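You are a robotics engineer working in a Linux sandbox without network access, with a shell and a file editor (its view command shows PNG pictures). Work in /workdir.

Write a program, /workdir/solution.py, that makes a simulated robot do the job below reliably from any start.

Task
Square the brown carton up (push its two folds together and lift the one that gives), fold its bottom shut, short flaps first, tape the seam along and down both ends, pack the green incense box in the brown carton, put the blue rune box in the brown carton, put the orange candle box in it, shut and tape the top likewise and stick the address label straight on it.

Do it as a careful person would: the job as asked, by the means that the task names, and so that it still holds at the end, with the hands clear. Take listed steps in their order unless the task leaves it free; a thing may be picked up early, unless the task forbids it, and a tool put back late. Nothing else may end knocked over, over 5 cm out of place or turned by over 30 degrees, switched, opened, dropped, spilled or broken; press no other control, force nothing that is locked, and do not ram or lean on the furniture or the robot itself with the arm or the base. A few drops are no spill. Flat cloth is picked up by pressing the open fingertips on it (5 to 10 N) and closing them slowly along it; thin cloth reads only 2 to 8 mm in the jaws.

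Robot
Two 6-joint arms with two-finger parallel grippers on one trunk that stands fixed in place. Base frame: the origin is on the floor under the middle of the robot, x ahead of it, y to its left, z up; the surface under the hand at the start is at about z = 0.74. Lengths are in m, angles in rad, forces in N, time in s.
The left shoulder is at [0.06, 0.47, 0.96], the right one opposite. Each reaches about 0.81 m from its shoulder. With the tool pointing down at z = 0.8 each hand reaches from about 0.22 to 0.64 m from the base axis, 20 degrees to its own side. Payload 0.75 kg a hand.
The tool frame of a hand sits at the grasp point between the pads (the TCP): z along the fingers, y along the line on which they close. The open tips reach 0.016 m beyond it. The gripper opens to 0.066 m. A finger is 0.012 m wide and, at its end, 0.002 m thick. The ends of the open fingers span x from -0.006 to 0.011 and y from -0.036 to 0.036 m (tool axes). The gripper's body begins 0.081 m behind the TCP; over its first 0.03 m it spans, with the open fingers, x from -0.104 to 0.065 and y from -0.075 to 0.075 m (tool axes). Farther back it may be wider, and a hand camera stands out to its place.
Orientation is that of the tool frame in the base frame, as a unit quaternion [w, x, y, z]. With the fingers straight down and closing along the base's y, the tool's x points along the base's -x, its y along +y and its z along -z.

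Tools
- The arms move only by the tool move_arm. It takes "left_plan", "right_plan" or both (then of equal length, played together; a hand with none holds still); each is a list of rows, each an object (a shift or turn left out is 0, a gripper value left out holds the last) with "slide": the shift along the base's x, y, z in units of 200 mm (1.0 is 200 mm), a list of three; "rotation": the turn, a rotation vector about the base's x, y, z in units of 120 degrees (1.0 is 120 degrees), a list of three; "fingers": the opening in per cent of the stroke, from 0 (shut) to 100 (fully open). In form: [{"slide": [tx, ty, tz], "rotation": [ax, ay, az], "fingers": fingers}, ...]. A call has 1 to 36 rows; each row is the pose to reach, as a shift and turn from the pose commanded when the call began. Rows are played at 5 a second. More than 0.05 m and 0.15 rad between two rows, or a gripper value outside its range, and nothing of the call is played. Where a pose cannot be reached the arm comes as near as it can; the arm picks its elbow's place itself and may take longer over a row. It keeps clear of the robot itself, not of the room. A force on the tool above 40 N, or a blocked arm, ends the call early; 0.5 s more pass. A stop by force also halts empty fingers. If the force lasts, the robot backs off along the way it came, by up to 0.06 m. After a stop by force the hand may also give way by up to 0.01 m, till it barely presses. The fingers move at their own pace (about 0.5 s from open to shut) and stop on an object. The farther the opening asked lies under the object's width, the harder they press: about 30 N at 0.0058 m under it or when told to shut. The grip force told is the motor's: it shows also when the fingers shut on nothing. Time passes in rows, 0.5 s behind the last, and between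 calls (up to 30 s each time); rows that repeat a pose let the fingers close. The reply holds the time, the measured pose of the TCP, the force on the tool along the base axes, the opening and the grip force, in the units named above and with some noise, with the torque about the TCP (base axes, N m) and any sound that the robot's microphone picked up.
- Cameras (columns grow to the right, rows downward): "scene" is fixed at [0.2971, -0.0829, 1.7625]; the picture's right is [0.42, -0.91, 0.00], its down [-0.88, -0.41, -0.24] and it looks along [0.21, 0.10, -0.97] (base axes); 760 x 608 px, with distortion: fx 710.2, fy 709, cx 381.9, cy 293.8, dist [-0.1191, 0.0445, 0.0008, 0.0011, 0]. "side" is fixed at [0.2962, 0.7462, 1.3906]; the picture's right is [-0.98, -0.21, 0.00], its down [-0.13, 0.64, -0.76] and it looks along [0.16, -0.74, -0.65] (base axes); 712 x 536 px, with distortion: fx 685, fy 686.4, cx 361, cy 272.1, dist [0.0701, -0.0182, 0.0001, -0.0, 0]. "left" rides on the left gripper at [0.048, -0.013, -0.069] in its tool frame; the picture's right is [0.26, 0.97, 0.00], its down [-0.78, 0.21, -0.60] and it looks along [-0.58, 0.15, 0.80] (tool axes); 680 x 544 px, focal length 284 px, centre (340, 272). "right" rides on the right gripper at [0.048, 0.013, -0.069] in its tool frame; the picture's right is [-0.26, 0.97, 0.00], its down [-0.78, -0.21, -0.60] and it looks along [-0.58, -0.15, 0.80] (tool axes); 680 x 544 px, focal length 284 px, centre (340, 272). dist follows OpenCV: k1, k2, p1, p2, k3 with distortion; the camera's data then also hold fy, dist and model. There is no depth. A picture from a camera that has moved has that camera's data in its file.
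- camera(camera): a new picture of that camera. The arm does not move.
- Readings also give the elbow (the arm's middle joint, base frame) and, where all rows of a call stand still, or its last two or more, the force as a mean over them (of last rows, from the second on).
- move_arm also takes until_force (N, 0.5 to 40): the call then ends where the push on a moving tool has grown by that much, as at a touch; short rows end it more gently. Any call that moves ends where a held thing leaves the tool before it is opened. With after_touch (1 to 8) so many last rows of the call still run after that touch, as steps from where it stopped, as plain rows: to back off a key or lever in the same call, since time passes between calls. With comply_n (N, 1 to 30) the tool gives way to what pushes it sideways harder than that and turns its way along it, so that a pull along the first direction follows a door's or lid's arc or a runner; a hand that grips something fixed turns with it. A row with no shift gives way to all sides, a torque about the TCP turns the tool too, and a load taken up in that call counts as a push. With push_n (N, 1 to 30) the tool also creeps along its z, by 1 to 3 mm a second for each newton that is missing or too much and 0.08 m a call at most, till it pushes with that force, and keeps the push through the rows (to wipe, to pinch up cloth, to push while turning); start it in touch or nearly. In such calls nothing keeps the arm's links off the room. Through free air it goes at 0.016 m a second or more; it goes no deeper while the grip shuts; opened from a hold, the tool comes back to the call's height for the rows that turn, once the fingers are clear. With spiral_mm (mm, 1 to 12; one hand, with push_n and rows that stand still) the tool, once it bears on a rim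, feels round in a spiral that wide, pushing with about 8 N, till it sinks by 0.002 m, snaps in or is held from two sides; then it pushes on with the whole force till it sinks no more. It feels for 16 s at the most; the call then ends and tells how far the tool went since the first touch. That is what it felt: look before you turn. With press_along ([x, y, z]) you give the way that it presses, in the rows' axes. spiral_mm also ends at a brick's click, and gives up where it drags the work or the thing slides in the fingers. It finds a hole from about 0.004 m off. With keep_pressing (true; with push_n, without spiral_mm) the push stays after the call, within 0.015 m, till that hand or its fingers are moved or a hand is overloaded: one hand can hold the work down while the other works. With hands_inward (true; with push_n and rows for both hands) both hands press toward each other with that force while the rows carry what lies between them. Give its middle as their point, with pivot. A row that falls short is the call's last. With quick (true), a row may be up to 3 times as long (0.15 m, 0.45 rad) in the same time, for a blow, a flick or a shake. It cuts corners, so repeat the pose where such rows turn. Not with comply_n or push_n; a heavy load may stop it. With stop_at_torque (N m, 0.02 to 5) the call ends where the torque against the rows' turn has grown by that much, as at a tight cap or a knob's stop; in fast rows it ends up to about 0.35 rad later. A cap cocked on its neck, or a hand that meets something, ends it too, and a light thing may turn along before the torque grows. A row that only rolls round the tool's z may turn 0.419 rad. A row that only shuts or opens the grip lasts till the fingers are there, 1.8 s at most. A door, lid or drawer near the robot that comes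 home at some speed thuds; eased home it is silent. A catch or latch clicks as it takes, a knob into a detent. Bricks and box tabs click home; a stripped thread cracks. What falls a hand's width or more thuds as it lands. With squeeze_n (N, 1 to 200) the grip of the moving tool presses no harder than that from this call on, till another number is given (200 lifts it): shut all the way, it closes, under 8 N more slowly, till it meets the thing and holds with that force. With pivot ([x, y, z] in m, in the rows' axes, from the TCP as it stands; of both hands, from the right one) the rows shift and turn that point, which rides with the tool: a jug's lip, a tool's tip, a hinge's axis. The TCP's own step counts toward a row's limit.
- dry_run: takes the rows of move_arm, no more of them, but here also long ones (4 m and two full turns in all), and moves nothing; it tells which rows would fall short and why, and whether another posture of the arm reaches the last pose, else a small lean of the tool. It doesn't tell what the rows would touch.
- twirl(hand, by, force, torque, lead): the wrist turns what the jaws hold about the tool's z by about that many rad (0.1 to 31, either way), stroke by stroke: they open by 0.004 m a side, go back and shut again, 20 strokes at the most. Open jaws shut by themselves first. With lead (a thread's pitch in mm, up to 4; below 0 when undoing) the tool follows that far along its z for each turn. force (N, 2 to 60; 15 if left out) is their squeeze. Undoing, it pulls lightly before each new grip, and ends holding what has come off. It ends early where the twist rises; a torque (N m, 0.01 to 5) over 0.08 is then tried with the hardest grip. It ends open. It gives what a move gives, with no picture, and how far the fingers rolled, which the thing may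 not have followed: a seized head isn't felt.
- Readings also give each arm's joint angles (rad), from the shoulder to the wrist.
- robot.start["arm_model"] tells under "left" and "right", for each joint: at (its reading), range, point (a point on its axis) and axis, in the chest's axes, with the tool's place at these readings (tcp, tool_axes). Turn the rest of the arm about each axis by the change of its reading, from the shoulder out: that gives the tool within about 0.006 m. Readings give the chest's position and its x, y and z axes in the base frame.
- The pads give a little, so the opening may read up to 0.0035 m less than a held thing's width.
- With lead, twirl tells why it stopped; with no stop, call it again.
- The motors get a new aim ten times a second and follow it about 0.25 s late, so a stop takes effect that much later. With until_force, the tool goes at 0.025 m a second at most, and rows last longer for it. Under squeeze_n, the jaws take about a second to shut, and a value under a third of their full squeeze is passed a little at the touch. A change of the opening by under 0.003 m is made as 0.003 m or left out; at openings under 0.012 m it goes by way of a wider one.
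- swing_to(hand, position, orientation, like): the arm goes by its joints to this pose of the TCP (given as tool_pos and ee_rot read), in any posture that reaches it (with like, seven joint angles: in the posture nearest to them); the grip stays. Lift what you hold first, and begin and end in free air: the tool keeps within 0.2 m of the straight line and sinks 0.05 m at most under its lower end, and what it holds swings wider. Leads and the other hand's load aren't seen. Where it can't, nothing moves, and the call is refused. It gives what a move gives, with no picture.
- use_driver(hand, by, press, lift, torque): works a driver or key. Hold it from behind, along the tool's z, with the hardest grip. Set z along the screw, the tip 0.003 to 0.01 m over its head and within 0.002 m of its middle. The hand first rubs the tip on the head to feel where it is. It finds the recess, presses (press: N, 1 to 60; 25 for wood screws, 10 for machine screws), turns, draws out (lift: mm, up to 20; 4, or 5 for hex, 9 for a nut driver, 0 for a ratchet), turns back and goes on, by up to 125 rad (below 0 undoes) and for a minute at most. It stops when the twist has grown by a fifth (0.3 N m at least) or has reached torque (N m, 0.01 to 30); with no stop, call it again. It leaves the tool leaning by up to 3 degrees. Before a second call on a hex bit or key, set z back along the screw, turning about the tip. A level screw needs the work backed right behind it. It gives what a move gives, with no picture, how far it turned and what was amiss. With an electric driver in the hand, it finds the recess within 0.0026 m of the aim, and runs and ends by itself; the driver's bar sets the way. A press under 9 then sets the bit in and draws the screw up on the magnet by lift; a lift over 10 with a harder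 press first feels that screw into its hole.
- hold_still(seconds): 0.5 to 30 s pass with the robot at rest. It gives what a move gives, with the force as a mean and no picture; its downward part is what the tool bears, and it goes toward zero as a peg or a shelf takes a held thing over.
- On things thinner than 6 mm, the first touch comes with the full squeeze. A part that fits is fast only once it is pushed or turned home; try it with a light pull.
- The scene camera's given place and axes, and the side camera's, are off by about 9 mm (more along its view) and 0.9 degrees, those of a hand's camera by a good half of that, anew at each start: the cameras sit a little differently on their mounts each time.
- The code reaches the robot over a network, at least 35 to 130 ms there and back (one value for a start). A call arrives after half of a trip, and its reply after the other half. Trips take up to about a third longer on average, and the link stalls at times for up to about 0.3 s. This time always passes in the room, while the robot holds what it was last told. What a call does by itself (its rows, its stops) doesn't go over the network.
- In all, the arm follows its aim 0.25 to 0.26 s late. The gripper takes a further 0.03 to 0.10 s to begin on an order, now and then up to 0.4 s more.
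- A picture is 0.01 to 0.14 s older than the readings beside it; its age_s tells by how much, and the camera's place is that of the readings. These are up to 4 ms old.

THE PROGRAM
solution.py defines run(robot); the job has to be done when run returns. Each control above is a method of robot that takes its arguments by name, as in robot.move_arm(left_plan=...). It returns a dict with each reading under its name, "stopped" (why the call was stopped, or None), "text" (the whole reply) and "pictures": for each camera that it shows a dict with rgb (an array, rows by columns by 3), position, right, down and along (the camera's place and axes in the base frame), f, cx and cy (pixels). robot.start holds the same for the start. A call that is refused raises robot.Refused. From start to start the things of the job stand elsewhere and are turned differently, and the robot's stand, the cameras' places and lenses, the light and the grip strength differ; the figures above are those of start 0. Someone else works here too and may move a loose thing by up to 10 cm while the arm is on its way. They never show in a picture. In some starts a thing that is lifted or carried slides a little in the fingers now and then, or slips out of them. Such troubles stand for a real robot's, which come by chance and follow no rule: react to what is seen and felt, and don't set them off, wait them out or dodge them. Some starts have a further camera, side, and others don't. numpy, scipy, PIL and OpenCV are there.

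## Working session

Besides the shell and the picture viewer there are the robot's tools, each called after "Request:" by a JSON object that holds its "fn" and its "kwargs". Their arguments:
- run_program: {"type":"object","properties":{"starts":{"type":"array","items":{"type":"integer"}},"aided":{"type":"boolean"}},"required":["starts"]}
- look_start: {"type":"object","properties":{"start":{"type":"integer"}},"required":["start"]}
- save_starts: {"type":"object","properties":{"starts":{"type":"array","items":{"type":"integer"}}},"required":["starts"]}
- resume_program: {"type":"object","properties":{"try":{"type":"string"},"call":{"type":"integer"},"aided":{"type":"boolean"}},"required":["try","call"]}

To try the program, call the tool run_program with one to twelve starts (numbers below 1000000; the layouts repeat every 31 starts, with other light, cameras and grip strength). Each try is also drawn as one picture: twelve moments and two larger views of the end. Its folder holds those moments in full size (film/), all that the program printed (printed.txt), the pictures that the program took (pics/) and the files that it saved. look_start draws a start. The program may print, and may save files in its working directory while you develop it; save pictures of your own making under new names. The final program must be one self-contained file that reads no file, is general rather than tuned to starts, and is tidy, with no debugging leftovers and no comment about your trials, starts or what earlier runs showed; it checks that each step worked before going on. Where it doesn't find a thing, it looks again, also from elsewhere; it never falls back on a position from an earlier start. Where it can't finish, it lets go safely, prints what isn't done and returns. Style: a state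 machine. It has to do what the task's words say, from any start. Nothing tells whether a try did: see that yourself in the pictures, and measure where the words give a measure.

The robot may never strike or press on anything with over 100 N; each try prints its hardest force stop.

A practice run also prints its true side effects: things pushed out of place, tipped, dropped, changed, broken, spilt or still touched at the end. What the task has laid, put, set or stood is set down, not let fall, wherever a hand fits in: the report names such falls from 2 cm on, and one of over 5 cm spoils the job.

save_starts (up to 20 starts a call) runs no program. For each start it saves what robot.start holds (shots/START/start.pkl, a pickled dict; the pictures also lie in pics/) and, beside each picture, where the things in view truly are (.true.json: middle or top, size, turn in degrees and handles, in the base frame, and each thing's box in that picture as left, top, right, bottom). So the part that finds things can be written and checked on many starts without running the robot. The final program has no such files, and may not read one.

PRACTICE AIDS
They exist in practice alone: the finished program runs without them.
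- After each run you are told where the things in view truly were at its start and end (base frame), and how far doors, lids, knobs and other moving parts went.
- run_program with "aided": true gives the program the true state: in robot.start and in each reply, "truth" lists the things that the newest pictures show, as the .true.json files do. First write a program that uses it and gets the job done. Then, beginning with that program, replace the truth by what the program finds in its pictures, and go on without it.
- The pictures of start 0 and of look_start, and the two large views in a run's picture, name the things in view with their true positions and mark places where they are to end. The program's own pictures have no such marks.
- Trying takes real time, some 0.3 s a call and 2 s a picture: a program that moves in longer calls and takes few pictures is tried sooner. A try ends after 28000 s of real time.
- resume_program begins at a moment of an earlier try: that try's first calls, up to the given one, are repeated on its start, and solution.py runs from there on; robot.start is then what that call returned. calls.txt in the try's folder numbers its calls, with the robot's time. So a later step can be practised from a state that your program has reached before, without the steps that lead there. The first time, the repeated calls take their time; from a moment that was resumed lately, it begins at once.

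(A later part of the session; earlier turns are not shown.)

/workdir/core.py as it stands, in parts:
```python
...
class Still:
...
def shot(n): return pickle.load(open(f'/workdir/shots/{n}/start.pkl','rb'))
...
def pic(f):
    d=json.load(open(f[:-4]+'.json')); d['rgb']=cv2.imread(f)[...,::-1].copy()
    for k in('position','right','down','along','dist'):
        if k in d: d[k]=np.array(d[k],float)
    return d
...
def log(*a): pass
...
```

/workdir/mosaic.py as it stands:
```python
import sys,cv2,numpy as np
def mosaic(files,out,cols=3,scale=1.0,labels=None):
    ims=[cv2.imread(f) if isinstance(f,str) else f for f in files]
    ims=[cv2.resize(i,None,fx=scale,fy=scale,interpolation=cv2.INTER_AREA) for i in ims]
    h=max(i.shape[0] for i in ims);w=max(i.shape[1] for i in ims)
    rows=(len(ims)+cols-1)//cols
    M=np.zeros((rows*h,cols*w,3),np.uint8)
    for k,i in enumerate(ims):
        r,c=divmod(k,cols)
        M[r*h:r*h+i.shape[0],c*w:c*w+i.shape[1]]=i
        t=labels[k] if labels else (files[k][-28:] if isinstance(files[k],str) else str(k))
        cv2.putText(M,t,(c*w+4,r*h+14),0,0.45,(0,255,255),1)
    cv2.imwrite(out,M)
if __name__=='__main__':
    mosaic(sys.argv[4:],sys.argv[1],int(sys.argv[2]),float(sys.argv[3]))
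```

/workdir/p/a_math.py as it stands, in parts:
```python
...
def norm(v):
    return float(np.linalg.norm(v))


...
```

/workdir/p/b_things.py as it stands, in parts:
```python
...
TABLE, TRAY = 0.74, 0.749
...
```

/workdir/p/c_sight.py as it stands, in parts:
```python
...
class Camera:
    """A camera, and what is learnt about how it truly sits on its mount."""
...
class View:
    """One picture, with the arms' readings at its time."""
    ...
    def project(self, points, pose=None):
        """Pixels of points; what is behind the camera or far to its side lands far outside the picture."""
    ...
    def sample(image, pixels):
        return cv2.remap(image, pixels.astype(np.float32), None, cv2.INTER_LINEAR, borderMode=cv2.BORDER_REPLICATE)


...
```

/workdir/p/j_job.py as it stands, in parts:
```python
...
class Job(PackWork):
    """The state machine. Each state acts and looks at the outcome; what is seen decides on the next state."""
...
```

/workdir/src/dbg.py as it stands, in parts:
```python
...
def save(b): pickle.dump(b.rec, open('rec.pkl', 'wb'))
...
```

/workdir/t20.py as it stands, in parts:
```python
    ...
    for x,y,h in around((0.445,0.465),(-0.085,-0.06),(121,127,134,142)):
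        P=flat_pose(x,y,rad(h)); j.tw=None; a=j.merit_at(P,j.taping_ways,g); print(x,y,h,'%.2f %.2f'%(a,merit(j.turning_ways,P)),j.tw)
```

View /workdir/v/m.png

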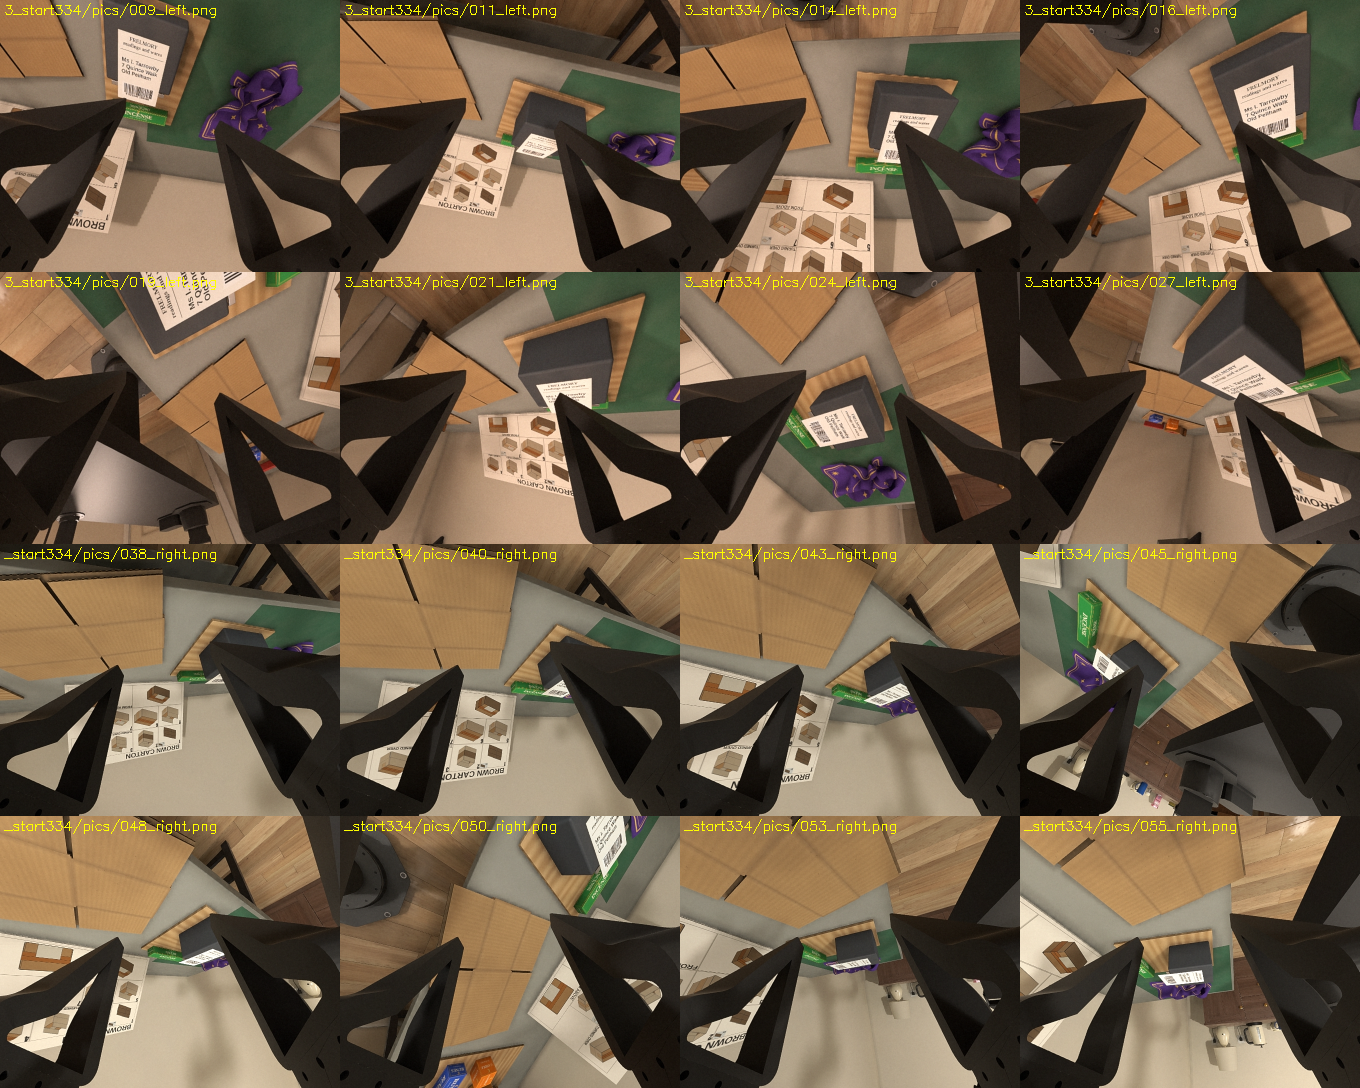

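```bash
cd /workdir && cat core.py; cat p/b_things.py | sed -n 1,260p; cat t60.py | head -40
```

```text
"""offline loader of the program's parts"""
import glob,json,pickle,sys,os,time
for _f in sorted(glob.glob('/workdir/p/[a-y]_*.py')): exec(compile(open(_f).read(),_f,'exec'))
from mosaic import mosaic
np.set_printoptions(precision=4, suppress=True, linewidth=170)
class Still:
    class Refused(Exception): pass
    def __init__(s,start): s.start=start
def shot(n): return pickle.load(open(f'/workdir/shots/{n}/start.pkl','rb'))
def truth(s):
    th={}
    for f in glob.glob(f'/workdir/shots/{s}/pics/*.true.json'):
        for t in json.load(open(f))['things']: th[t['name']]=t
    return th
def draw(view,things,scale=1,reach=2,others=None):
    im=np.clip(view.rgb[...,::-1],0,255); im=(255*(im/255.)**0.8).astype('u1').copy()
    im=cv2.resize(im,None,fx=scale,fy=scale,interpolation=cv2.INTER_CUBIC)
    for t in things:
        o=Outline(view,t,solids_of(others or things,t)).match(reach)
        for p,c,r in zip(o.pixels,o.clarity,o.rim):
            cv2.circle(im,tuple(np.int32((p+0.5)*scale*8-4)),8,((0,255,0) if r else (255,255,0)) if c>0.5 else (0,0,255),-1,shift=3)
    return im
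def pic(f):
    d=json.load(open(f[:-4]+'.json')); d['rgb']=cv2.imread(f)[...,::-1].copy()
    for k in('position','right','down','along','dist'):
        if k in d: d[k]=np.array(d[k],float)
    return d
def replay(d,cls=None,upto=10**9):
    start,rec=pickle.load(open(d+'/rec.pkl','rb'))[:2]; start=dict(start,pictures={c:pic(f'{d}/pics/000_{c}.png') for c in('left','right','scene')})
    b=(cls or Cell)(Still(start)); views=[]; files=[f for f in sorted(glob.glob(d+'/pics/*.png'),key=lambda f:int(f.split('/')[-1].split('_')[0])) if '/000_' not in f]; T={t['name']:t for t in start.get('truth',[])}
    for i,(name,cam,r) in enumerate(rec[:upto]):
        if 'left_tool_pos' in r:
            for a in b.arms: a.take(r)
        if name=='camera':
            views.append(View({'scene':b.scene,'left':b.left.camera,'right':b.right.camera}[cam],pic(files[len(views)]),b.arms)); views[-1].call=i+1; views[-1].truth={t['name']:t for t in r.get('truth',[])}
        for t in r.get('truth',[]): T.setdefault(t['name'],t)
    return b,views,T
def tground(t,turn=0): return flat_pose(t['centre'][0],t['centre'][1],rad(t['yaw']+turn))
DATA=['runs/063_start6']+sorted(glob.glob('runs/064_*'))
def log(*a): pass
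def mm(v): return '(' + ','.join('%.0f' % (x * 1e3) for x in v) + ')'
def st(a): return ''


# ------------------------------------------------------------------ things

TABLE, TRAY = 0.74, 0.749
LENGTH, WIDTH, HEIGHT, BOARD, FLAP = 0.22, 0.15, 0.101, 0.0035, 0.075
HALF_LENGTH, HALF_WIDTH = LENGTH / 2 + BOARD, WIDTH / 2 + BOARD
HINGE = {"left": 0.0472, "right": 0.0472, "near": 0.0513, "far": 0.0513}
ON_FLAPS, ON_BOTTOM = HINGE["near"] + FLAP, HINGE["near"] + BOARD / 2
BOXES = {"green incense box": ("green", (0.15, 0.036, 0.026)), "blue rune box": ("blue", (0.085, 0.052, 0.032)),
         "orange candle box": ("orange", (0.055, 0.055, 0.05))}
LABEL_LENGTH, LABEL_WIDTH, FEEDER_TOP = 0.114, 0.076, 0.824
BENT, CREASED = 22, 41          # degrees from which a long flap holds the short ones down, and can be taped
ROLLER = 0.0125
ROUGHLY, CLOSELY = (0.03, 0.03, 0, 0, 0, 0.3), (0.004, 0.004, 0, 0, 0, 0.04)       # spreads of a pose on a level top


class Solid:
    """A box shape, or a drum about its z: the pose of its middle, its size and its colour."""

    def __init__(self, pose, size, colour=None, drum=False):
        self.pose = pose if isinstance(pose, Pose) else Pose(pose)
        self.half, self.colour, self.drum = np.asarray(size, float) / 2, colour, drum

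    def placed(self, frame):
        return Solid(frame @ self.pose, self.half * 2, self.colour, self.drum)

    def distance(self, points):
        """Signed distance of points from its surface."""
        local = (points - self.pose.p) @ self.pose.R
        d = np.abs(local) - self.half
        if self.drum:
            d[..., 0], d[..., 1] = np.hypot(local[..., 0], local[..., 1]) - self.half[0], -1
        return np.linalg.norm(np.maximum(d, 0), axis=-1) + np.minimum(d.max(axis=-1), 0)

    def corners(self):
        if self.drum:
            return self.pose @ self.edges(0.02)[0]
        return self.pose @ (self.half * np.array(list(itertools.product((-1, 1), repeat=3))))

    def edges(self, step):
        """Points along its edges and the edges' directions, in its own frame."""
        if self.drum:
            angle = ramp(0, 2 * math.pi, min(0.6, step / self.half[0]))
            rim = Rz(np.tile(angle, 2))
            return rim[..., 0] * self.half[0] + np.repeat([Z, -Z], len(angle), 0) * self.half[2], rim[..., 1]
        points, directions = [], []
        for axis in np.flatnonzero(self.half > step / 2):
            along, n = np.eye(3)[axis], round(2 * self.half[axis] / step)
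            run = ((np.arange(n) + 0.5) / n * 2 - 1)[:, None] * along
            points += [(run + np.insert(signs, axis, 0)) * self.half for signs in itertools.product((-1, 1), repeat=2)]
            directions += [np.tile(along, (4 * n, 1))]
        return np.vstack(points), np.vstack(directions)

    def hit(self, eye, rays):
        """How far along each ray from the eye it is met (inf if not), and its normal there."""
        o, d = (eye - self.pose.p) @ self.pose.R, rays @ self.pose.R + 1e-12
        near, far = (-self.half * np.sign(d) - o) / d, (self.half * np.sign(d) - o) / d
        if self.drum:
            a, b = (d[:, :2] ** 2).sum(1), d[:, :2] @ o[:2]
            root = b * b - a * (o[:2] @ o[:2] - self.half[0] ** 2)
            root = np.sign(root) * np.sqrt(np.abs(root))
            near[:, :2], far[:, :2] = ((-b - root) / a)[:, None], ((-b + root) / a)[:, None]
        depth = near.max(1)
        return np.where((depth < far.min(1)) & (depth > 0), depth, np.inf), self.pose.R.T[near.argmax(1)]

    def balls(self):
        """Rows (x, y, z, radius) of balls that roughly fill it."""
        radius = max(self.half.min(), 0.006)
        grid = [np.linspace(-1, 1, math.ceil(h / radius * 1.3)) * (h - radius) if h > radius else [0]
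                for h in self.half]
        middles = self.pose @ np.array(list(itertools.product(*grid)))
        middles = middles[self.distance(middles) < -0.7 * self.half.min()]
        return np.column_stack([middles, np.full(len(middles), radius)])


class Thing:
    """Solids that move as one. Its pose is a base, a correction that is being estimated, and how it rests."""

    def __init__(self, name, parts, rest=Pose(), symmetry=2 * math.pi, weight=0.0, balance=(0, 0, 0)):
        self.name, self.parts, self.rest, self.symmetry = name, parts, rest, symmetry
        self.weight, self.balance = weight, balance
        self.base = self.shift = None
        self.put(Pose())

    def put(self, base, spread=ROUGHLY):
        self.base, self.shift = base, Guess(np.zeros(6), spread)

    @property
    def ground(self):
        return self.base @ self.shift.pose

    @property
    def pose(self):
        return self.ground @ self.rest

    def solids(self):
        pose = self.pose
        return [part.placed(pose) for part in self.shape()]

    @property
    def centre(self):
        return np.mean([solid.pose.p for solid in self.solids()], axis=0)

    def balls(self, pose):
        return np.vstack([part.placed(pose).balls() for part in self.parts])

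    def shape(self):
        return self.parts

    def guesses(self):
        return [self.shift]


class Carton(Thing):
    """The carton about the middle of its walls: x along it to the left, y to the near wall, z to the end in work.

    Its form is the angle between its walls, then how far each flap of that end is folded (degrees).
    """

    FLAPS = tuple(HINGE)

    def __init__(self):
        super().__init__("brown carton", [])
        self.form = Guess((2, 0, 0, 0, 0), np.zeros(5))
        self.taped = self.bottom_shut = False       # the end in work, and the other one
        self.contents = {}              # boxes, with their poses on the frame of its top
        self.lay()

    def lay(self):
        self.rest, self.lying = Pose(Z * (TABLE + HALF_WIDTH), Rx(-math.pi / 2)), True

    def stand(self):
        self.rest, self.lying = Pose(Z * (TABLE + self.foot)), False

    def expect(self, **angles):
        """Set angles, by the name of a flap or as skew, each as (value, spread); the others stay as they are."""
        form = Guess(self.form.value, np.zeros(5))
        for name, (value, spread) in angles.items():
            i = (("skew",) + self.FLAPS).index(name)
            form.expected[i], form.value[i], form.spread[i] = value, value, spread
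        self.form = form

    def doubts(self):
        """Those of its angles that are free to change and can be seen, each as (value, spread)."""
        folded = min(self.flap("near"), self.flap("far"))
        free = () if self.lying or folded > 85 else self.FLAPS[2:] if folded > BENT else self.FLAPS
        doubts = {name: (self.flap(name), 25) for name in free}
        if not self.bottom_shut and self.flap("left") < 45:
            doubts["skew"] = self.skew, 40 if self.lying else 12
        return doubts

    @property
    def guise(self):
        """All that is known of it, to be taken up again later."""
        return dict(vars(self))

    @guise.setter
    def guise(self, guise):
        vars(self).update(guise)

    @property
    def foot(self):
        return ON_BOTTOM if self.bottom_shut else ON_FLAPS

    @property
    def skew(self):
        return self.form.value[0]

    def flap(self, name):
        return self.form.value[1 + self.FLAPS.index(name)]

    @property
    def middle(self):
        return self.pose @ Pose(-X * WIDTH / 2 * math.cos(rad(self.skew)))

    @property
    def top(self):
        """The frame at the height of the walls' upper edge."""
        return self.middle @ Pose(Z * HEIGHT / 2)

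    def shape(self):
        """The four walls, the four flaps of the end in work, the other four, then what is inside."""
        across = -vec(math.cos(rad(self.skew)), math.sin(rad(self.skew)), 0)
        near = Y * WIDTH / 2
        sides = ((near + (X * LENGTH + across * WIDTH) / 2, across, WIDTH),
                 (near + (across * WIDTH - X * LENGTH) / 2, -across, WIDTH),
                 (near, X, LENGTH), (near + across * WIDTH, -X, LENGTH))
        walls, flaps = [], {1: [], -1: []}
        for name, (inner, along, width) in zip(self.FLAPS, sides):
            wall = Pose(inner, np.column_stack([along, (-along[1], along[0], 0), Z])) @ Pose(Y * BOARD / 2)
            walls.append(Solid(wall, (width, BOARD, HEIGHT), "card"))
            for end, angle in ((1, self.flap(name)), (-1, 90.0 * self.bottom_shut)):
                plate = wall @ Pose(Z * end * HINGE[name], Rx(end * rad(angle))) @ Pose(Z * end * FLAP / 2)
                flaps[end].append(Solid(plate, (width - 0.004, BOARD, FLAP), "card"))
        inside = [Solid(pose.moved(Z * HEIGHT / 2), box.half * 2) for box, pose in self.contents.items()]
        return walls + flaps[1] + flaps[-1] + inside

    def guesses(self):
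        return [self.shift, self.form]


class Box(Thing):
    """One of the boxes to be packed."""

    def __init__(self, name):
        super().__init__(name, [], symmetry=math.pi, weight=0.8)
        self.colour, (length, width, height) = BOXES[name]
        self.faces = ((length, width, height), (length, height, width), (width, height, length))
        self.lay(self.faces[0])

    def lay(self, size):
        self.parts, self.rest = [Solid(Pose(), size, self.colour)], Pose(Z * (TRAY + size[2] / 2))

    @property
    def half(self):
        return self.parts[0].half


def make_gun():
    """The tape gun about its roller: x from the handle to the roller, y to the roll, z up as it lies."""
    return Thing("tape gun", [Solid((-0.229, 0.032, 0), (0.129, 0.02, 0.03), "red"),
                              Solid((-0.105, 0.059, 0), (0.074, 0.074, 0.05), "red", drum=True),
                              Solid((-0.105, 0.059, 0), (0.107, 0.107, 0.048), "tape", drum=True),
                              Solid((0, 0, 0), (0.025, 0.025, 0.052), "dark", drum=True),
                              Solid((-0.09, 0.02, -0.0275), (0.19, 0.05, 0.003))],
                 Pose(Z * (TRAY + 0.029)), weight=5.9, balance=(-0.12, 0.04, 0))


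def make_label():
    """The label, x from its free end inwards."""
    return Thing("address label", [Solid(Pose(), (LABEL_LENGTH, LABEL_WIDTH, 0.0006), "white")], symmetry=math.pi)


def make_feeder():
    """The feeder about its label."""
    return Thing("label feeder", make_label().parts + [Solid((0.03, 0, -0.0385), (0.109, 0.118, 0.073), "dark")],
                 Pose(Z * FEEDER_TOP))


def make_tray(name, length, width):
    return Thing(name, [Solid(Pose(), (length, width, TRAY - TABLE), "card")], Pose(Z * (TRAY + TABLE) / 2), math.pi)


def make_leaflet():
    """The leaflet about the middle of its foot; it leans towards x."""
    sheet = Pose(R=Ry(rad(30))) @ Pose(Z * 0.15)
    return Thing("leaflet", [Solid(sheet, (0.003, 0.42, 0.3), "white")], Pose(Z * (TABLE + 0.004)))
exec(open('/workdir/ck.py').read())
import re
for run in sorted(sum((glob.glob(f'runs/{a}_*') for a in sys.argv[1:]),[])):
    run=os.path.basename(run); L=[l.split() for l in open(f'runs/{run}/log.txt') if re.match(r'\d+ [A-Z]',l)]; st_,rec=pickle.load(open(f'runs/{run}/rec.pkl','rb')); base=int(L[0][0])
    for l,nx in zip(L,L[1:]):
        if l[1]!='TAPE' or nx[1]!='INSPECT_TAPE': continue
        a,e=int(l[0]),int(nx[0]); j=load(run,e); U=j.carton.top.inv(); out=[]; w0=None; sl=None
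        for i in range(a,e):
            n,c,r=rec[i-base]
            if 'right_tool_pos' not in r: continue
            j.right.take(r); g=U@j.right.pose@j.right.grasp; w=r['right_gripper_width']; s=deg(math.atan2(-g.R[2,0],g.R[0,0]))%360
            if g.p[0]>0.095 and s>140 and i>a+30:
                w0=w0 or w; sl=180-s; h=str(r.get('heard') or '').replace('rip','r').replace('snap','S').replace(', ','')
                z=Strip(j.carton.top,j.right.grasp,150,10,0).roller(j.right.pose,np.interp(w-w0,*PRIED))
                if z[0]<0.134 or h: out.append(f'{z[2]*1e3:.0f}'+(f'/{(w-w0)*1e3:.1f}' if w>w0+1e-4 else '')+h)
        print(run[4:].replace('start',''),'%.0f'%(sl or 0),' '.join(out),'=>',nx[3][:10])
```

View /workdir/runs/133_start334/pics/006_scene.png

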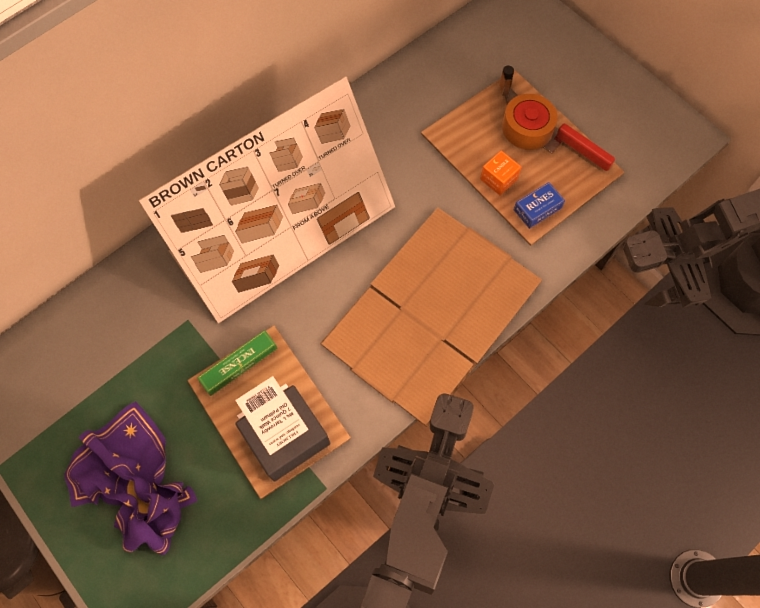

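```bash
cd /workdir && export OMP_NUM_THREADS=1 OPENBLAS_NUM_THREADS=1; ls shots | tr '\n' ' '; nproc; cat > t77.py <<'E'
exec(open('/workdir/core.py').read())
seen={}
for f in sorted(glob.glob('runs/*_start*/pics/000_scene.png')+glob.glob('shots/*/pics/000_scene.png')):
    n=int(f.split('/')[1].split('start')[-1]); seen[n]=f
out=[]
j=Job(Still(shot(6)))
for n,f in sorted(seen.items()):
    v=View(j.scene,pic(f),j.arms)
    tint=-np.diff(np.log(cv2.GaussianBlur(v.rgb,(0,0),0.7)+4),axis=2)
    pts=np.array([(x,y,TABLE) for x in np.r_[0.4:0.75:0.02] for y in np.r_[-0.75:0.3:0.02]]); px=v.project(pts)[None]
    t=View.sample(tint,px)[0]; l=View.sample(v.rgb.max(2),px)[0]
    d=np.linalg.norm(t[:,None]-t[None],axis=2); k=((d<0.03).sum(1)*(t[:,0]<0.4)).argmax(); m=d[k]<0.03
    out.append((n,*t[m].mean(0),np.median(l[m]),m.mean()))
out=np.array(out); print(len(out))
for c in (1,2,3):
    o=out[np.argsort(out[:,c])]; print(o[:5].round(2).tolist(), o[-7:].round(2).tolist(), out[:,c].mean(), out[:,c].std())
E
python3 t77.py
```

```text
0 1 10 11 12 13 14 15 16 17 18 19 2 20 21 22 23 24 25 26 27 28 29 3 30 4 5 6 7 8 9 1
139
[[31.0, -0.04, 0.07, 93.99, 0.43], [258.0, -0.02, 0.09, 104.69, 0.64], [46.0, -0.0, 0.08, 105.64, 0.56], [32.0, 0.01, 0.08, 95.5, 0.49], [28.0, 0.01, 0.1, 89.94, 0.67]] [[231.0, 0.1, 0.14, 98.98, 0.52], [330.0, 0.12, 0.13, 106.0, 0.53], [108.0, 0.12, 0.15, 118.04, 0.54], [69.0, 0.14, 0.17, 101.84, 0.51], [35.0, 0.14, 0.14, 106.79, 0.49], [40.0, 0.15, 0.17, 102.47, 0.51], [334.0, 0.31, 0.27, 136.14, 0.42]] 0.06345233503601802 0.035231669028883354
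[[31.0, -0.04, 0.07, 93.99, 0.43], [16.0, 0.01, 0.07, 88.32, 0.62], [228.0, 0.03, 0.08, 94.71, 0.49], [46.0, -0.0, 0.08, 105.64, 0.56], [32.0, 0.01, 0.08, 95.5, 0.49]] [[14.0, 0.1, 0.17, 98.81, 0.57], [324.0, 0.09, 0.17, 98.23, 0.55], [241.0, 0.08, 0.17, 99.27, 0.47], [40.0, 0.15, 0.17, 102.47, 0.51], [69.0, 0.14, 0.17, 101.84, 0.51], [334.0, 0.31, 0.27, 136.14, 0.42], [24.0, 0.06, 0.28, 103.18, 0.49]] 0.12065776684086957 0.028428642667013154
[[230.0, 0.03, 0.11, 76.36, 0.52], [7.0, 0.08, 0.13, 86.84, 0.51], [67.0, 0.07, 0.12, 87.51, 0.49], [257.0, 0.1, 0.16, 88.11, 0.53], [148.0, 0.03, 0.09, 88.3, 0.51]] [[81.0, 0.08, 0.13, 123.26, 0.49], [3.0, 0.08, 0.11, 124.08, 0.5], [316.0, 0.04, 0.11, 125.85, 0.44], [42.0, 0.06, 0.13, 128.1, 0.47], [334.0, 0.31, 0.27, 136.14, 0.42], [62.0, 0.09, 0.14, 137.34, 0.56], [37.0, 0.05, 0.11, 147.62, 0.46]] 104.77100273516538 10.49339501701673
```

Request:
{"fn": "save_starts", "kwargs": {"starts": [1000,1001,1002,1003,1004,1005,1006,1007,1008,1009,1010,1011,1012,1013,1014,1015,1016,1017,1018,1019]}}

```text
shots/1000: start.pkl, pics/000_scene.true.json, pics/000_right.true.json, pics/000_left.true.json, pics/000_side.true.json
shots/1001: start.pkl, pics/000_scene.true.json, pics/000_right.true.json, pics/000_left.true.json, pics/000_side.true.json
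shots/1002: start.pkl, pics/000_scene.true.json, pics/000_right.true.json, pics/000_left.true.json, pics/000_side.true.json
shots/1003: start.pkl, pics/000_scene.true.json, pics/000_right.true.json, pics/000_left.true.json, pics/000_side.true.json
shots/1004: start.pkl, pics/000_scene.true.json, pics/000_right.true.json, pics/000_left.true.json, pics/000_side.true.json
shots/1005: start.pkl, pics/000_scene.true.json, pics/000_right.true.json, pics/000_left.true.json, pics/000_side.true.json
shots/1006: start.pkl, pics/000_scene.true.json, pics/000_right.true.json, pics/000_left.true.json, pics/000_side.true.json
shots/1007: start.pkl, pics/000_scene.true.json, pics/000_right.true.json, pics/000_left.true.json, pics/000_side.true.json
shots/1008: start.pkl, pics/000_scene.true.json, pics/000_right.true.json, pics/000_left.true.json, pics/000_side.true.json
shots/1009: start.pkl, pics/000_scene.true.json, pics/000_right.true.json, pics/000_left.true.json, pics/000_side.true.json
shots/1010: start.pkl, pics/000_scene.true.json, pics/000_right.true.json, pics/000_left.true.json, pics/000_side.true.json
shots/1011: start.pkl, pics/000_scene.true.json, pics/000_right.true.json, pics/000_left.true.json, pics/000_side.true.json
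shots/1012: start.pkl, pics/000_scene.true.json, pics/000_right.true.json, pics/000_left.true.json, pics/000_side.true.json
shots/1013: start.pkl, pics/000_scene.true.json, pics/000_right.true.json, pics/000_left.true.json, pics/000_side.true.json
shots/1014: start.pkl, pics/000_scene.true.json, pics/000_right.true.json, pics/000_left.true.json, pics/000_side.true.json
shots/1015: start.pkl, pics/000_scene.true.json, pics/000_right.true.json, pics/000_left.true.json, pics/000_side.true.json
shots/1016: start.pkl, pics/000_scene.true.json, pics/000_right.true.json, pics/000_left.true.json, pics/000_side.true.json
shots/1017: start.pkl, pics/000_scene.true.json, pics/000_right.true.json, pics/000_left.true.json, pics/000_side.true.json
shots/1018: start.pkl, pics/000_scene.true.json, pics/000_right.true.json, pics/000_left.true.json, pics/000_side.true.json
shots/1019: start.pkl, pics/000_scene.true.json, pics/000_right.true.json, pics/000_left.true.json, pics/000_side.true.json
```

Request:
{"fn": "save_starts", "kwargs": {"starts": [1020,1021,1022,1023,1024,1025,1026,1027,1028,1029,1030,1031,1032,1033,1034,1035,1036,1037,1038,1039]}}

```text
shots/1020: start.pkl, pics/000_scene.true.json, pics/000_right.true.json, pics/000_left.true.json, pics/000_side.true.json
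shots/1021: start.pkl, pics/000_scene.true.json, pics/000_right.true.json, pics/000_left.true.json, pics/000_side.true.json
shots/1022: start.pkl, pics/000_scene.true.json, pics/000_right.true.json, pics/000_left.true.json, pics/000_side.true.json
shots/1023: start.pkl, pics/000_scene.true.json, pics/000_right.true.json, pics/000_left.true.json, pics/000_side.true.json
shots/1024: start.pkl, pics/000_scene.true.json, pics/000_right.true.json, pics/000_left.true.json, pics/000_side.true.json
shots/1025: start.pkl, pics/000_scene.true.json, pics/000_right.true.json, pics/000_left.true.json, pics/000_side.true.json
shots/1026: start.pkl, pics/000_scene.true.json, pics/000_right.true.json, pics/000_left.true.json, pics/000_side.true.json
shots/1027: start.pkl, pics/000_scene.true.json, pics/000_right.true.json, pics/000_left.true.json, pics/000_side.true.json
shots/1028: start.pkl, pics/000_scene.true.json, pics/000_right.true.json, pics/000_left.true.json, pics/000_side.true.json
shots/1029: start.pkl, pics/000_scene.true.json, pics/000_right.true.json, pics/000_left.true.json, pics/000_side.true.json
shots/1030: start.pkl, pics/000_scene.true.json, pics/000_right.true.json, pics/000_left.true.json, pics/000_side.true.json
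shots/1031: start.pkl, pics/000_scene.true.json, pics/000_right.true.json, pics/000_left.true.json, pics/000_side.true.json
shots/1032: start.pkl, pics/000_scene.true.json, pics/000_right.true.json, pics/000_left.true.json, pics/000_side.true.json
shots/1033: start.pkl, pics/000_scene.true.json, pics/000_right.true.json, pics/000_left.true.json, pics/000_side.true.json
shots/1034: start.pkl, pics/000_scene.true.json, pics/000_right.true.json, pics/000_left.true.json, pics/000_side.true.json
shots/1035: start.pkl, pics/000_scene.true.json, pics/000_right.true.json, pics/000_left.true.json, pics/000_side.true.json
shots/1036: start.pkl, pics/000_scene.true.json, pics/000_right.true.json, pics/000_left.true.json, pics/000_side.true.json
shots/1037: start.pkl, pics/000_scene.true.json, pics/000_right.true.json, pics/000_left.true.json, pics/000_side.true.json
shots/1038: start.pkl, pics/000_scene.true.json, pics/000_right.true.json, pics/000_left.true.json, pics/000_side.true.json
shots/1039: start.pkl, pics/000_scene.true.json, pics/000_right.true.json, pics/000_left.true.json, pics/000_side.true.json
```

Request:
{"fn": "save_starts", "kwargs": {"starts": [1040,1041,1042,1043,1044,1045,1046,1047,1048,1049,1050,1051,1052,1053,1054,1055,1056,1057,1058,1059]}}

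```text
shots/1040: start.pkl, pics/000_scene.true.json, pics/000_right.true.json, pics/000_left.true.json, pics/000_side.true.json
shots/1041: start.pkl, pics/000_scene.true.json, pics/000_right.true.json, pics/000_left.true.json, pics/000_side.true.json
shots/1042: start.pkl, pics/000_scene.true.json, pics/000_right.true.json, pics/000_left.true.json, pics/000_side.true.json
shots/1043: start.pkl, pics/000_scene.true.json, pics/000_right.true.json, pics/000_left.true.json, pics/000_side.true.json
shots/1044: start.pkl, pics/000_scene.true.json, pics/000_right.true.json, pics/000_left.true.json, pics/000_side.true.json
shots/1045: start.pkl, pics/000_scene.true.json, pics/000_right.true.json, pics/000_left.true.json, pics/000_side.true.json
shots/1046: start.pkl, pics/000_scene.true.json, pics/000_right.true.json, pics/000_left.true.json, pics/000_side.true.json
shots/1047: start.pkl, pics/000_scene.true.json, pics/000_right.true.json, pics/000_left.true.json, pics/000_side.true.json
shots/1048: start.pkl, pics/000_scene.true.json, pics/000_right.true.json, pics/000_left.true.json, pics/000_side.true.json
shots/1049: start.pkl, pics/000_scene.true.json, pics/000_right.true.json, pics/000_left.true.json, pics/000_side.true.json
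shots/1050: start.pkl, pics/000_scene.true.json, pics/000_right.true.json, pics/000_left.true.json, pics/000_side.true.json
shots/1051: start.pkl, pics/000_scene.true.json, pics/000_right.true.json, pics/000_left.true.json, pics/000_side.true.json
shots/1052: start.pkl, pics/000_scene.true.json, pics/000_right.true.json, pics/000_left.true.json, pics/000_side.true.json
shots/1053: start.pkl, pics/000_scene.true.json, pics/000_right.true.json, pics/000_left.true.json, pics/000_side.true.json
shots/1054: start.pkl, pics/000_scene.true.json, pics/000_right.true.json, pics/000_left.true.json, pics/000_side.true.json
shots/1055: start.pkl, pics/000_scene.true.json, pics/000_right.true.json, pics/000_left.true.json, pics/000_side.true.json
shots/1056: start.pkl, pics/000_scene.true.json, pics/000_right.true.json, pics/000_left.true.json, pics/000_side.true.json
shots/1057: start.pkl, pics/000_scene.true.json, pics/000_right.true.json, pics/000_left.true.json, pics/000_side.true.json
shots/1058: start.pkl, pics/000_scene.true.json, pics/000_right.true.json, pics/000_left.true.json, pics/000_side.true.json
shots/1059: start.pkl, pics/000_scene.true.json, pics/000_right.true.json, pics/000_left.true.json, pics/000_side.true.json
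```

Request:
{"fn": "save_starts", "kwargs": {"starts": [1060,1061,1062,1063,1064,1065,1066,1067,1068,1069,1070,1071,1072,1073,1074,1075,1076,1077,1078,1079]}}

```text
shots/1060: start.pkl, pics/000_scene.true.json, pics/000_right.true.json, pics/000_left.true.json, pics/000_side.true.json
shots/1061: start.pkl, pics/000_scene.true.json, pics/000_right.true.json, pics/000_left.true.json, pics/000_side.true.json
shots/1062: start.pkl, pics/000_scene.true.json, pics/000_right.true.json, pics/000_left.true.json, pics/000_side.true.json
shots/1063: start.pkl, pics/000_scene.true.json, pics/000_right.true.json, pics/000_left.true.json, pics/000_side.true.json
shots/1064: start.pkl, pics/000_scene.true.json, pics/000_right.true.json, pics/000_left.true.json, pics/000_side.true.json
shots/1065: start.pkl, pics/000_scene.true.json, pics/000_right.true.json, pics/000_left.true.json, pics/000_side.true.json
shots/1066: start.pkl, pics/000_scene.true.json, pics/000_right.true.json, pics/000_left.true.json, pics/000_side.true.json
shots/1067: start.pkl, pics/000_scene.true.json, pics/000_right.true.json, pics/000_left.true.json, pics/000_side.true.json
shots/1068: start.pkl, pics/000_scene.true.json, pics/000_right.true.json, pics/000_left.true.json, pics/000_side.true.json
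shots/1069: start.pkl, pics/000_scene.true.json, pics/000_right.true.json, pics/000_left.true.json, pics/000_side.true.json
shots/1070: start.pkl, pics/000_scene.true.json, pics/000_right.true.json, pics/000_left.true.json, pics/000_side.true.json
shots/1071: start.pkl, pics/000_scene.true.json, pics/000_right.true.json, pics/000_left.true.json, pics/000_side.true.json
shots/1072: start.pkl, pics/000_scene.true.json, pics/000_right.true.json, pics/000_left.true.json, pics/000_side.true.json
shots/1073: start.pkl, pics/000_scene.true.json, pics/000_right.true.json, pics/000_left.true.json, pics/000_side.true.json
shots/1074: start.pkl, pics/000_scene.true.json, pics/000_right.true.json, pics/000_left.true.json, pics/000_side.true.json
shots/1075: start.pkl, pics/000_scene.true.json, pics/000_right.true.json, pics/000_left.true.json, pics/000_side.true.json
shots/1076: start.pkl, pics/000_scene.true.json, pics/000_right.true.json, pics/000_left.true.json, pics/000_side.true.json
shots/1077: start.pkl, pics/000_scene.true.json, pics/000_right.true.json, pics/000_left.true.json, pics/000_side.true.json
shots/1078: start.pkl, pics/000_scene.true.json, pics/000_right.true.json, pics/000_left.true.json, pics/000_side.true.json
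shots/1079: start.pkl, pics/000_scene.true.json, pics/000_right.true.json, pics/000_left.true.json, pics/000_side.true.json
```

Request:
{"fn": "save_starts", "kwargs": {"starts": [1080,1081,1082,1083,1084,1085,1086,1087,1088,1089,1090,1091,1092,1093,1094,1095,1096,1097,1098,1099]}}

```text
shots/1080: start.pkl, pics/000_scene.true.json, pics/000_right.true.json, pics/000_left.true.json, pics/000_side.true.json
shots/1081: start.pkl, pics/000_scene.true.json, pics/000_right.true.json, pics/000_left.true.json, pics/000_side.true.json
shots/1082: start.pkl, pics/000_scene.true.json, pics/000_right.true.json, pics/000_left.true.json, pics/000_side.true.json
shots/1083: start.pkl, pics/000_scene.true.json, pics/000_right.true.json, pics/000_left.true.json, pics/000_side.true.json
shots/1084: start.pkl, pics/000_scene.true.json, pics/000_right.true.json, pics/000_left.true.json, pics/000_side.true.json
shots/1085: start.pkl, pics/000_scene.true.json, pics/000_right.true.json, pics/000_left.true.json, pics/000_side.true.json
shots/1086: start.pkl, pics/000_scene.true.json, pics/000_right.true.json, pics/000_left.true.json, pics/000_side.true.json
shots/1087: start.pkl, pics/000_scene.true.json, pics/000_right.true.json, pics/000_left.true.json, pics/000_side.true.json
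shots/1088: start.pkl, pics/000_scene.true.json, pics/000_right.true.json, pics/000_left.true.json, pics/000_side.true.json
shots/1089: start.pkl, pics/000_scene.true.json, pics/000_right.true.json, pics/000_left.true.json, pics/000_side.true.json
shots/1090: start.pkl, pics/000_scene.true.json, pics/000_right.true.json, pics/000_left.true.json, pics/000_side.true.json
shots/1091: start.pkl, pics/000_scene.true.json, pics/000_right.true.json, pics/000_left.true.json, pics/000_side.true.json
shots/1092: start.pkl, pics/000_scene.true.json, pics/000_right.true.json, pics/000_left.true.json, pics/000_side.true.json
shots/1093: start.pkl, pics/000_scene.true.json, pics/000_right.true.json, pics/000_left.true.json, pics/000_side.true.json
shots/1094: start.pkl, pics/000_scene.true.json, pics/000_right.true.json, pics/000_left.true.json, pics/000_side.true.json
shots/1095: start.pkl, pics/000_scene.true.json, pics/000_right.true.json, pics/000_left.true.json, pics/000_side.true.json
shots/1096: start.pkl, pics/000_scene.true.json, pics/000_right.true.json, pics/000_left.true.json, pics/000_side.true.json
shots/1097: start.pkl, pics/000_scene.true.json, pics/000_right.true.json, pics/000_left.true.json, pics/000_side.true.json
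shots/1098: start.pkl, pics/000_scene.true.json, pics/000_right.true.json, pics/000_left.true.json, pics/000_side.true.json
shots/1099: start.pkl, pics/000_scene.true.json, pics/000_right.true.json, pics/000_left.true.json, pics/000_side.true.json
```

Request:
{"fn": "save_starts", "kwargs": {"starts": [1100,1101,1102,1103,1104,1105,1106,1107,1108,1109,1110,1111,1112,1113,1114,1115,1116,1117,1118,1119]}}

```text
shots/1100: start.pkl, pics/000_scene.true.json, pics/000_right.true.json, pics/000_left.true.json, pics/000_side.true.json
shots/1101: start.pkl, pics/000_scene.true.json, pics/000_right.true.json, pics/000_left.true.json, pics/000_side.true.json
shots/1102: start.pkl, pics/000_scene.true.json, pics/000_right.true.json, pics/000_left.true.json, pics/000_side.true.json
shots/1103: start.pkl, pics/000_scene.true.json, pics/000_right.true.json, pics/000_left.true.json, pics/000_side.true.json
shots/1104: start.pkl, pics/000_scene.true.json, pics/000_right.true.json, pics/000_left.true.json, pics/000_side.true.json
shots/1105: start.pkl, pics/000_scene.true.json, pics/000_right.true.json, pics/000_left.true.json, pics/000_side.true.json
shots/1106: start.pkl, pics/000_scene.true.json, pics/000_right.true.json, pics/000_left.true.json, pics/000_side.true.json
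shots/1107: start.pkl, pics/000_scene.true.json, pics/000_right.true.json, pics/000_left.true.json, pics/000_side.true.json
shots/1108: start.pkl, pics/000_scene.true.json, pics/000_right.true.json, pics/000_left.true.json, pics/000_side.true.json
shots/1109: start.pkl, pics/000_scene.true.json, pics/000_right.true.json, pics/000_left.true.json, pics/000_side.true.json
shots/1110: start.pkl, pics/000_scene.true.json, pics/000_right.true.json, pics/000_left.true.json, pics/000_side.true.json
shots/1111: start.pkl, pics/000_scene.true.json, pics/000_right.true.json, pics/000_left.true.json, pics/000_side.true.json
shots/1112: start.pkl, pics/000_scene.true.json, pics/000_right.true.json, pics/000_left.true.json, pics/000_side.true.json
shots/1113: start.pkl, pics/000_scene.true.json, pics/000_right.true.json, pics/000_left.true.json, pics/000_side.true.json
shots/1114: start.pkl, pics/000_scene.true.json, pics/000_right.true.json, pics/000_left.true.json, pics/000_side.true.json
shots/1115: start.pkl, pics/000_scene.true.json, pics/000_right.true.json, pics/000_left.true.json, pics/000_side.true.json
shots/1116: start.pkl, pics/000_scene.true.json, pics/000_right.true.json, pics/000_left.true.json, pics/000_side.true.json
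shots/1117: start.pkl, pics/000_scene.true.json, pics/000_right.true.json, pics/000_left.true.json, pics/000_side.true.json
shots/1118: start.pkl, pics/000_scene.true.json, pics/000_right.true.json, pics/000_left.true.json, pics/000_side.true.json
shots/1119: start.pkl, pics/000_scene.true.json, pics/000_right.true.json, pics/000_left.true.json, pics/000_side.true.json
```

Request:
{"fn": "save_starts", "kwargs": {"starts": [1120,1121,1122,1123,1124,1125,1126,1127,1128,1129,1130,1131,1132,1133,1134,1135,1136,1137,1138,1139]}}

```text
shots/1120: start.pkl, pics/000_scene.true.json, pics/000_right.true.json, pics/000_left.true.json, pics/000_side.true.json
shots/1121: start.pkl, pics/000_scene.true.json, pics/000_right.true.json, pics/000_left.true.json, pics/000_side.true.json
shots/1122: start.pkl, pics/000_scene.true.json, pics/000_right.true.json, pics/000_left.true.json, pics/000_side.true.json
shots/1123: start.pkl, pics/000_scene.true.json, pics/000_right.true.json, pics/000_left.true.json, pics/000_side.true.json
shots/1124: start.pkl, pics/000_scene.true.json, pics/000_right.true.json, pics/000_left.true.json, pics/000_side.true.json
shots/1125: start.pkl, pics/000_scene.true.json, pics/000_right.true.json, pics/000_left.true.json, pics/000_side.true.json
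shots/1126: start.pkl, pics/000_scene.true.json, pics/000_right.true.json, pics/000_left.true.json, pics/000_side.true.json
shots/1127: start.pkl, pics/000_scene.true.json, pics/000_right.true.json, pics/000_left.true.json, pics/000_side.true.json
shots/1128: start.pkl, pics/000_scene.true.json, pics/000_right.true.json, pics/000_left.true.json, pics/000_side.true.json
shots/1129: start.pkl, pics/000_scene.true.json, pics/000_right.true.json, pics/000_left.true.json, pics/000_side.true.json
shots/1130: start.pkl, pics/000_scene.true.json, pics/000_right.true.json, pics/000_left.true.json, pics/000_side.true.json
shots/1131: start.pkl, pics/000_scene.true.json, pics/000_right.true.json, pics/000_left.true.json, pics/000_side.true.json
shots/1132: start.pkl, pics/000_scene.true.json, pics/000_right.true.json, pics/000_left.true.json, pics/000_side.true.json
shots/1133: start.pkl, pics/000_scene.true.json, pics/000_right.true.json, pics/000_left.true.json, pics/000_side.true.json
shots/1134: start.pkl, pics/000_scene.true.json, pics/000_right.true.json, pics/000_left.true.json, pics/000_side.true.json
shots/1135: start.pkl, pics/000_scene.true.json, pics/000_right.true.json, pics/000_left.true.json, pics/000_side.true.json
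shots/1136: start.pkl, pics/000_scene.true.json, pics/000_right.true.json, pics/000_left.true.json, pics/000_side.true.json
shots/1137: start.pkl, pics/000_scene.true.json, pics/000_right.true.json, pics/000_left.true.json, pics/000_side.true.json
shots/1138: start.pkl, pics/000_scene.true.json, pics/000_right.true.json, pics/000_left.true.json, pics/000_side.true.json
shots/1139: start.pkl, pics/000_scene.true.json, pics/000_right.true.json, pics/000_left.true.json, pics/000_side.true.json
```

Request:
{"fn": "save_starts", "kwargs": {"starts": [1140,1141,1142,1143,1144,1145,1146,1147,1148,1149,1150,1151,1152,1153,1154,1155,1156,1157,1158,334]}}

```text
shots/1140: start.pkl, pics/000_scene.true.json, pics/000_right.true.json, pics/000_left.true.json, pics/000_side.true.json
shots/1141: start.pkl, pics/000_scene.true.json, pics/000_right.true.json, pics/000_left.true.json, pics/000_side.true.json
shots/1142: start.pkl, pics/000_scene.true.json, pics/000_right.true.json, pics/000_left.true.json, pics/000_side.true.json
shots/1143: start.pkl, pics/000_scene.true.json, pics/000_right.true.json, pics/000_left.true.json, pics/000_side.true.json
shots/1144: start.pkl, pics/000_scene.true.json, pics/000_right.true.json, pics/000_left.true.json, pics/000_side.true.json
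shots/1145: start.pkl, pics/000_scene.true.json, pics/000_right.true.json, pics/000_left.true.json, pics/000_side.true.json
shots/1146: start.pkl, pics/000_scene.true.json, pics/000_right.true.json, pics/000_left.true.json, pics/000_side.true.json
shots/1147: start.pkl, pics/000_scene.true.json, pics/000_right.true.json, pics/000_left.true.json, pics/000_side.true.json
shots/1148: start.pkl, pics/000_scene.true.json, pics/000_right.true.json, pics/000_left.true.json, pics/000_side.true.json
shots/1149: start.pkl, pics/000_scene.true.json, pics/000_right.true.json, pics/000_left.true.json, pics/000_side.true.json
shots/1150: start.pkl, pics/000_scene.true.json, pics/000_right.true.json, pics/000_left.true.json, pics/000_side.true.json
shots/1151: start.pkl, pics/000_scene.true.json, pics/000_right.true.json, pics/000_left.true.json, pics/000_side.true.json
shots/1152: start.pkl, pics/000_scene.true.json, pics/000_right.true.json, pics/000_left.true.json, pics/000_side.true.json
shots/1153: start.pkl, pics/000_scene.true.json, pics/000_right.true.json, pics/000_left.true.json, pics/000_side.true.json
shots/1154: start.pkl, pics/000_scene.true.json, pics/000_right.true.json, pics/000_left.true.json, pics/000_side.true.json
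shots/1155: start.pkl, pics/000_scene.true.json, pics/000_right.true.json, pics/000_left.true.json, pics/000_side.true.json
shots/1156: start.pkl, pics/000_scene.true.json, pics/000_right.true.json, pics/000_left.true.json, pics/000_side.true.json
shots/1157: start.pkl, pics/000_scene.true.json, pics/000_right.true.json, pics/000_left.true.json, pics/000_side.true.json
shots/1158: start.pkl, pics/000_scene.true.json, pics/000_right.true.json, pics/000_left.true.json, pics/000_side.true.json
shots/334: start.pkl, pics/000_scene.true.json, pics/000_right.true.json, pics/000_left.true.json, pics/000_side.true.json
```

```bash
cd /workdir && export OMP_NUM_THREADS=1 OPENBLAS_NUM_THREADS=1; cat > t77.py <<'E'
exec(open('/workdir/core.py').read())
seen={}
for f in sorted(glob.glob('runs/*_start*/pics/000_scene.png')+glob.glob('shots/*/pics/000_scene.png')):
    n=int(f.split('/')[1].split('start')[-1]); seen[n]=f
out=[]
j=Job(Still(shot(6)))
for n,f in sorted(seen.items()):
  for cam,C in (('scene',j.scene),('left',Camera('x')),('right',Camera('x'))):
    v=View(C,pic(f.replace('scene',cam)),j.arms)
    tint=-np.diff(np.log(cv2.GaussianBlur(v.rgb,(0,0),0.7)+4),axis=2)
    pts=np.array([(x,y,TABLE) for x in np.r_[0.35:0.75:0.02] for y in np.r_[-0.75:0.4:0.02]]); px=v.project(pts); px=px[((px>0)&(px<v.size)).all(1)][None]
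    t=View.sample(tint,px)[0]; l=View.sample(v.rgb.max(2),px)[0]; t=t[l>50]; l=l[l>50]
    d=np.linalg.norm(t[:,None]-t[None],axis=2); cnt=(d<0.04).sum(1); ok=cnt>0.3*cnt.max(); k=(cnt*(t.sum(1)<t.sum(1)[ok].min()+0.15)).argmax(); m=d[k]<0.04
    out.append((n,'slr'.index(cam[0]),*t[m].mean(0),np.median(l[m]),m.mean()))
out=np.array(out); print(len(out)//3); np.save('v/casts.npy',out)
for cam in range(3):
  O=out[out[:,1]==cam]
  for c in (2,3,4):
    o=O[np.argsort(O[:,c])]; print(cam,c,'%.2f %.2f'%(O[:,c].mean(),O[:,c].std()),' '.join('%d:%.2f'%(r[0],r[c]) for r in o[:4]),'...',' '.join('%d:%.2f'%(r[0],r[c]) for r in o[-8:]))
E
python3 t77.py
```

```text
298
0 2 0.06 0.03 31:-0.04 258:-0.02 1023:-0.01 46:-0.00 ... 330:0.12 108:0.12 1024:0.12 1054:0.12 69:0.14 35:0.14 40:0.15 334:0.32
0 3 0.11 0.02 1095:0.05 31:0.06 1069:0.07 16:0.07 ... 324:0.16 241:0.16 14:0.16 40:0.17 69:0.17 1054:0.19 334:0.26 24:0.28
0 4 104.70 10.46 230:77.11 1061:77.18 1092:84.95 1130:86.24 ... 1155:128.63 81:131.23 329:131.69 334:134.50 1093:134.88 62:139.22 37:146.73 1009:147.58
1 2 0.06 0.03 1034:-0.06 1080:-0.02 1028:-0.02 339:-0.01 ... 1108:0.12 1037:0.12 1090:0.12 1155:0.12 1015:0.13 334:0.15 14:0.19 314:0.19
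1 3 0.11 0.03 19:-0.00 158:0.02 1034:0.03 319:0.05 ... 334:0.16 1015:0.16 1002:0.16 4:0.16 1108:0.17 1009:0.17 314:0.22 14:0.24
1 4 128.38 11.45 19:87.16 313:98.06 1054:100.75 11:100.93 ... 314:149.90 93:152.73 4:153.26 334:154.97 219:156.86 30:159.89 322:172.26 1135:180.53
2 2 0.06 0.03 247:-0.03 1038:-0.02 1072:-0.01 22:-0.01 ... 74:0.12 1:0.12 257:0.12 1102:0.12 317:0.13 1063:0.13 4:0.13 29:0.14
2 3 0.12 0.02 1038:0.06 17:0.06 23:0.06 323:0.07 ... 44:0.17 1063:0.17 27:0.17 317:0.17 1102:0.17 1115:0.17 1:0.18 4:0.18
2 4 114.19 9.01 371:90.37 327:91.17 1055:92.02 1148:92.91 ... 1136:133.67 324:134.49 1076:134.56 1104:135.04 1065:136.29 33:136.83 1118:137.31 1005:148.09
```

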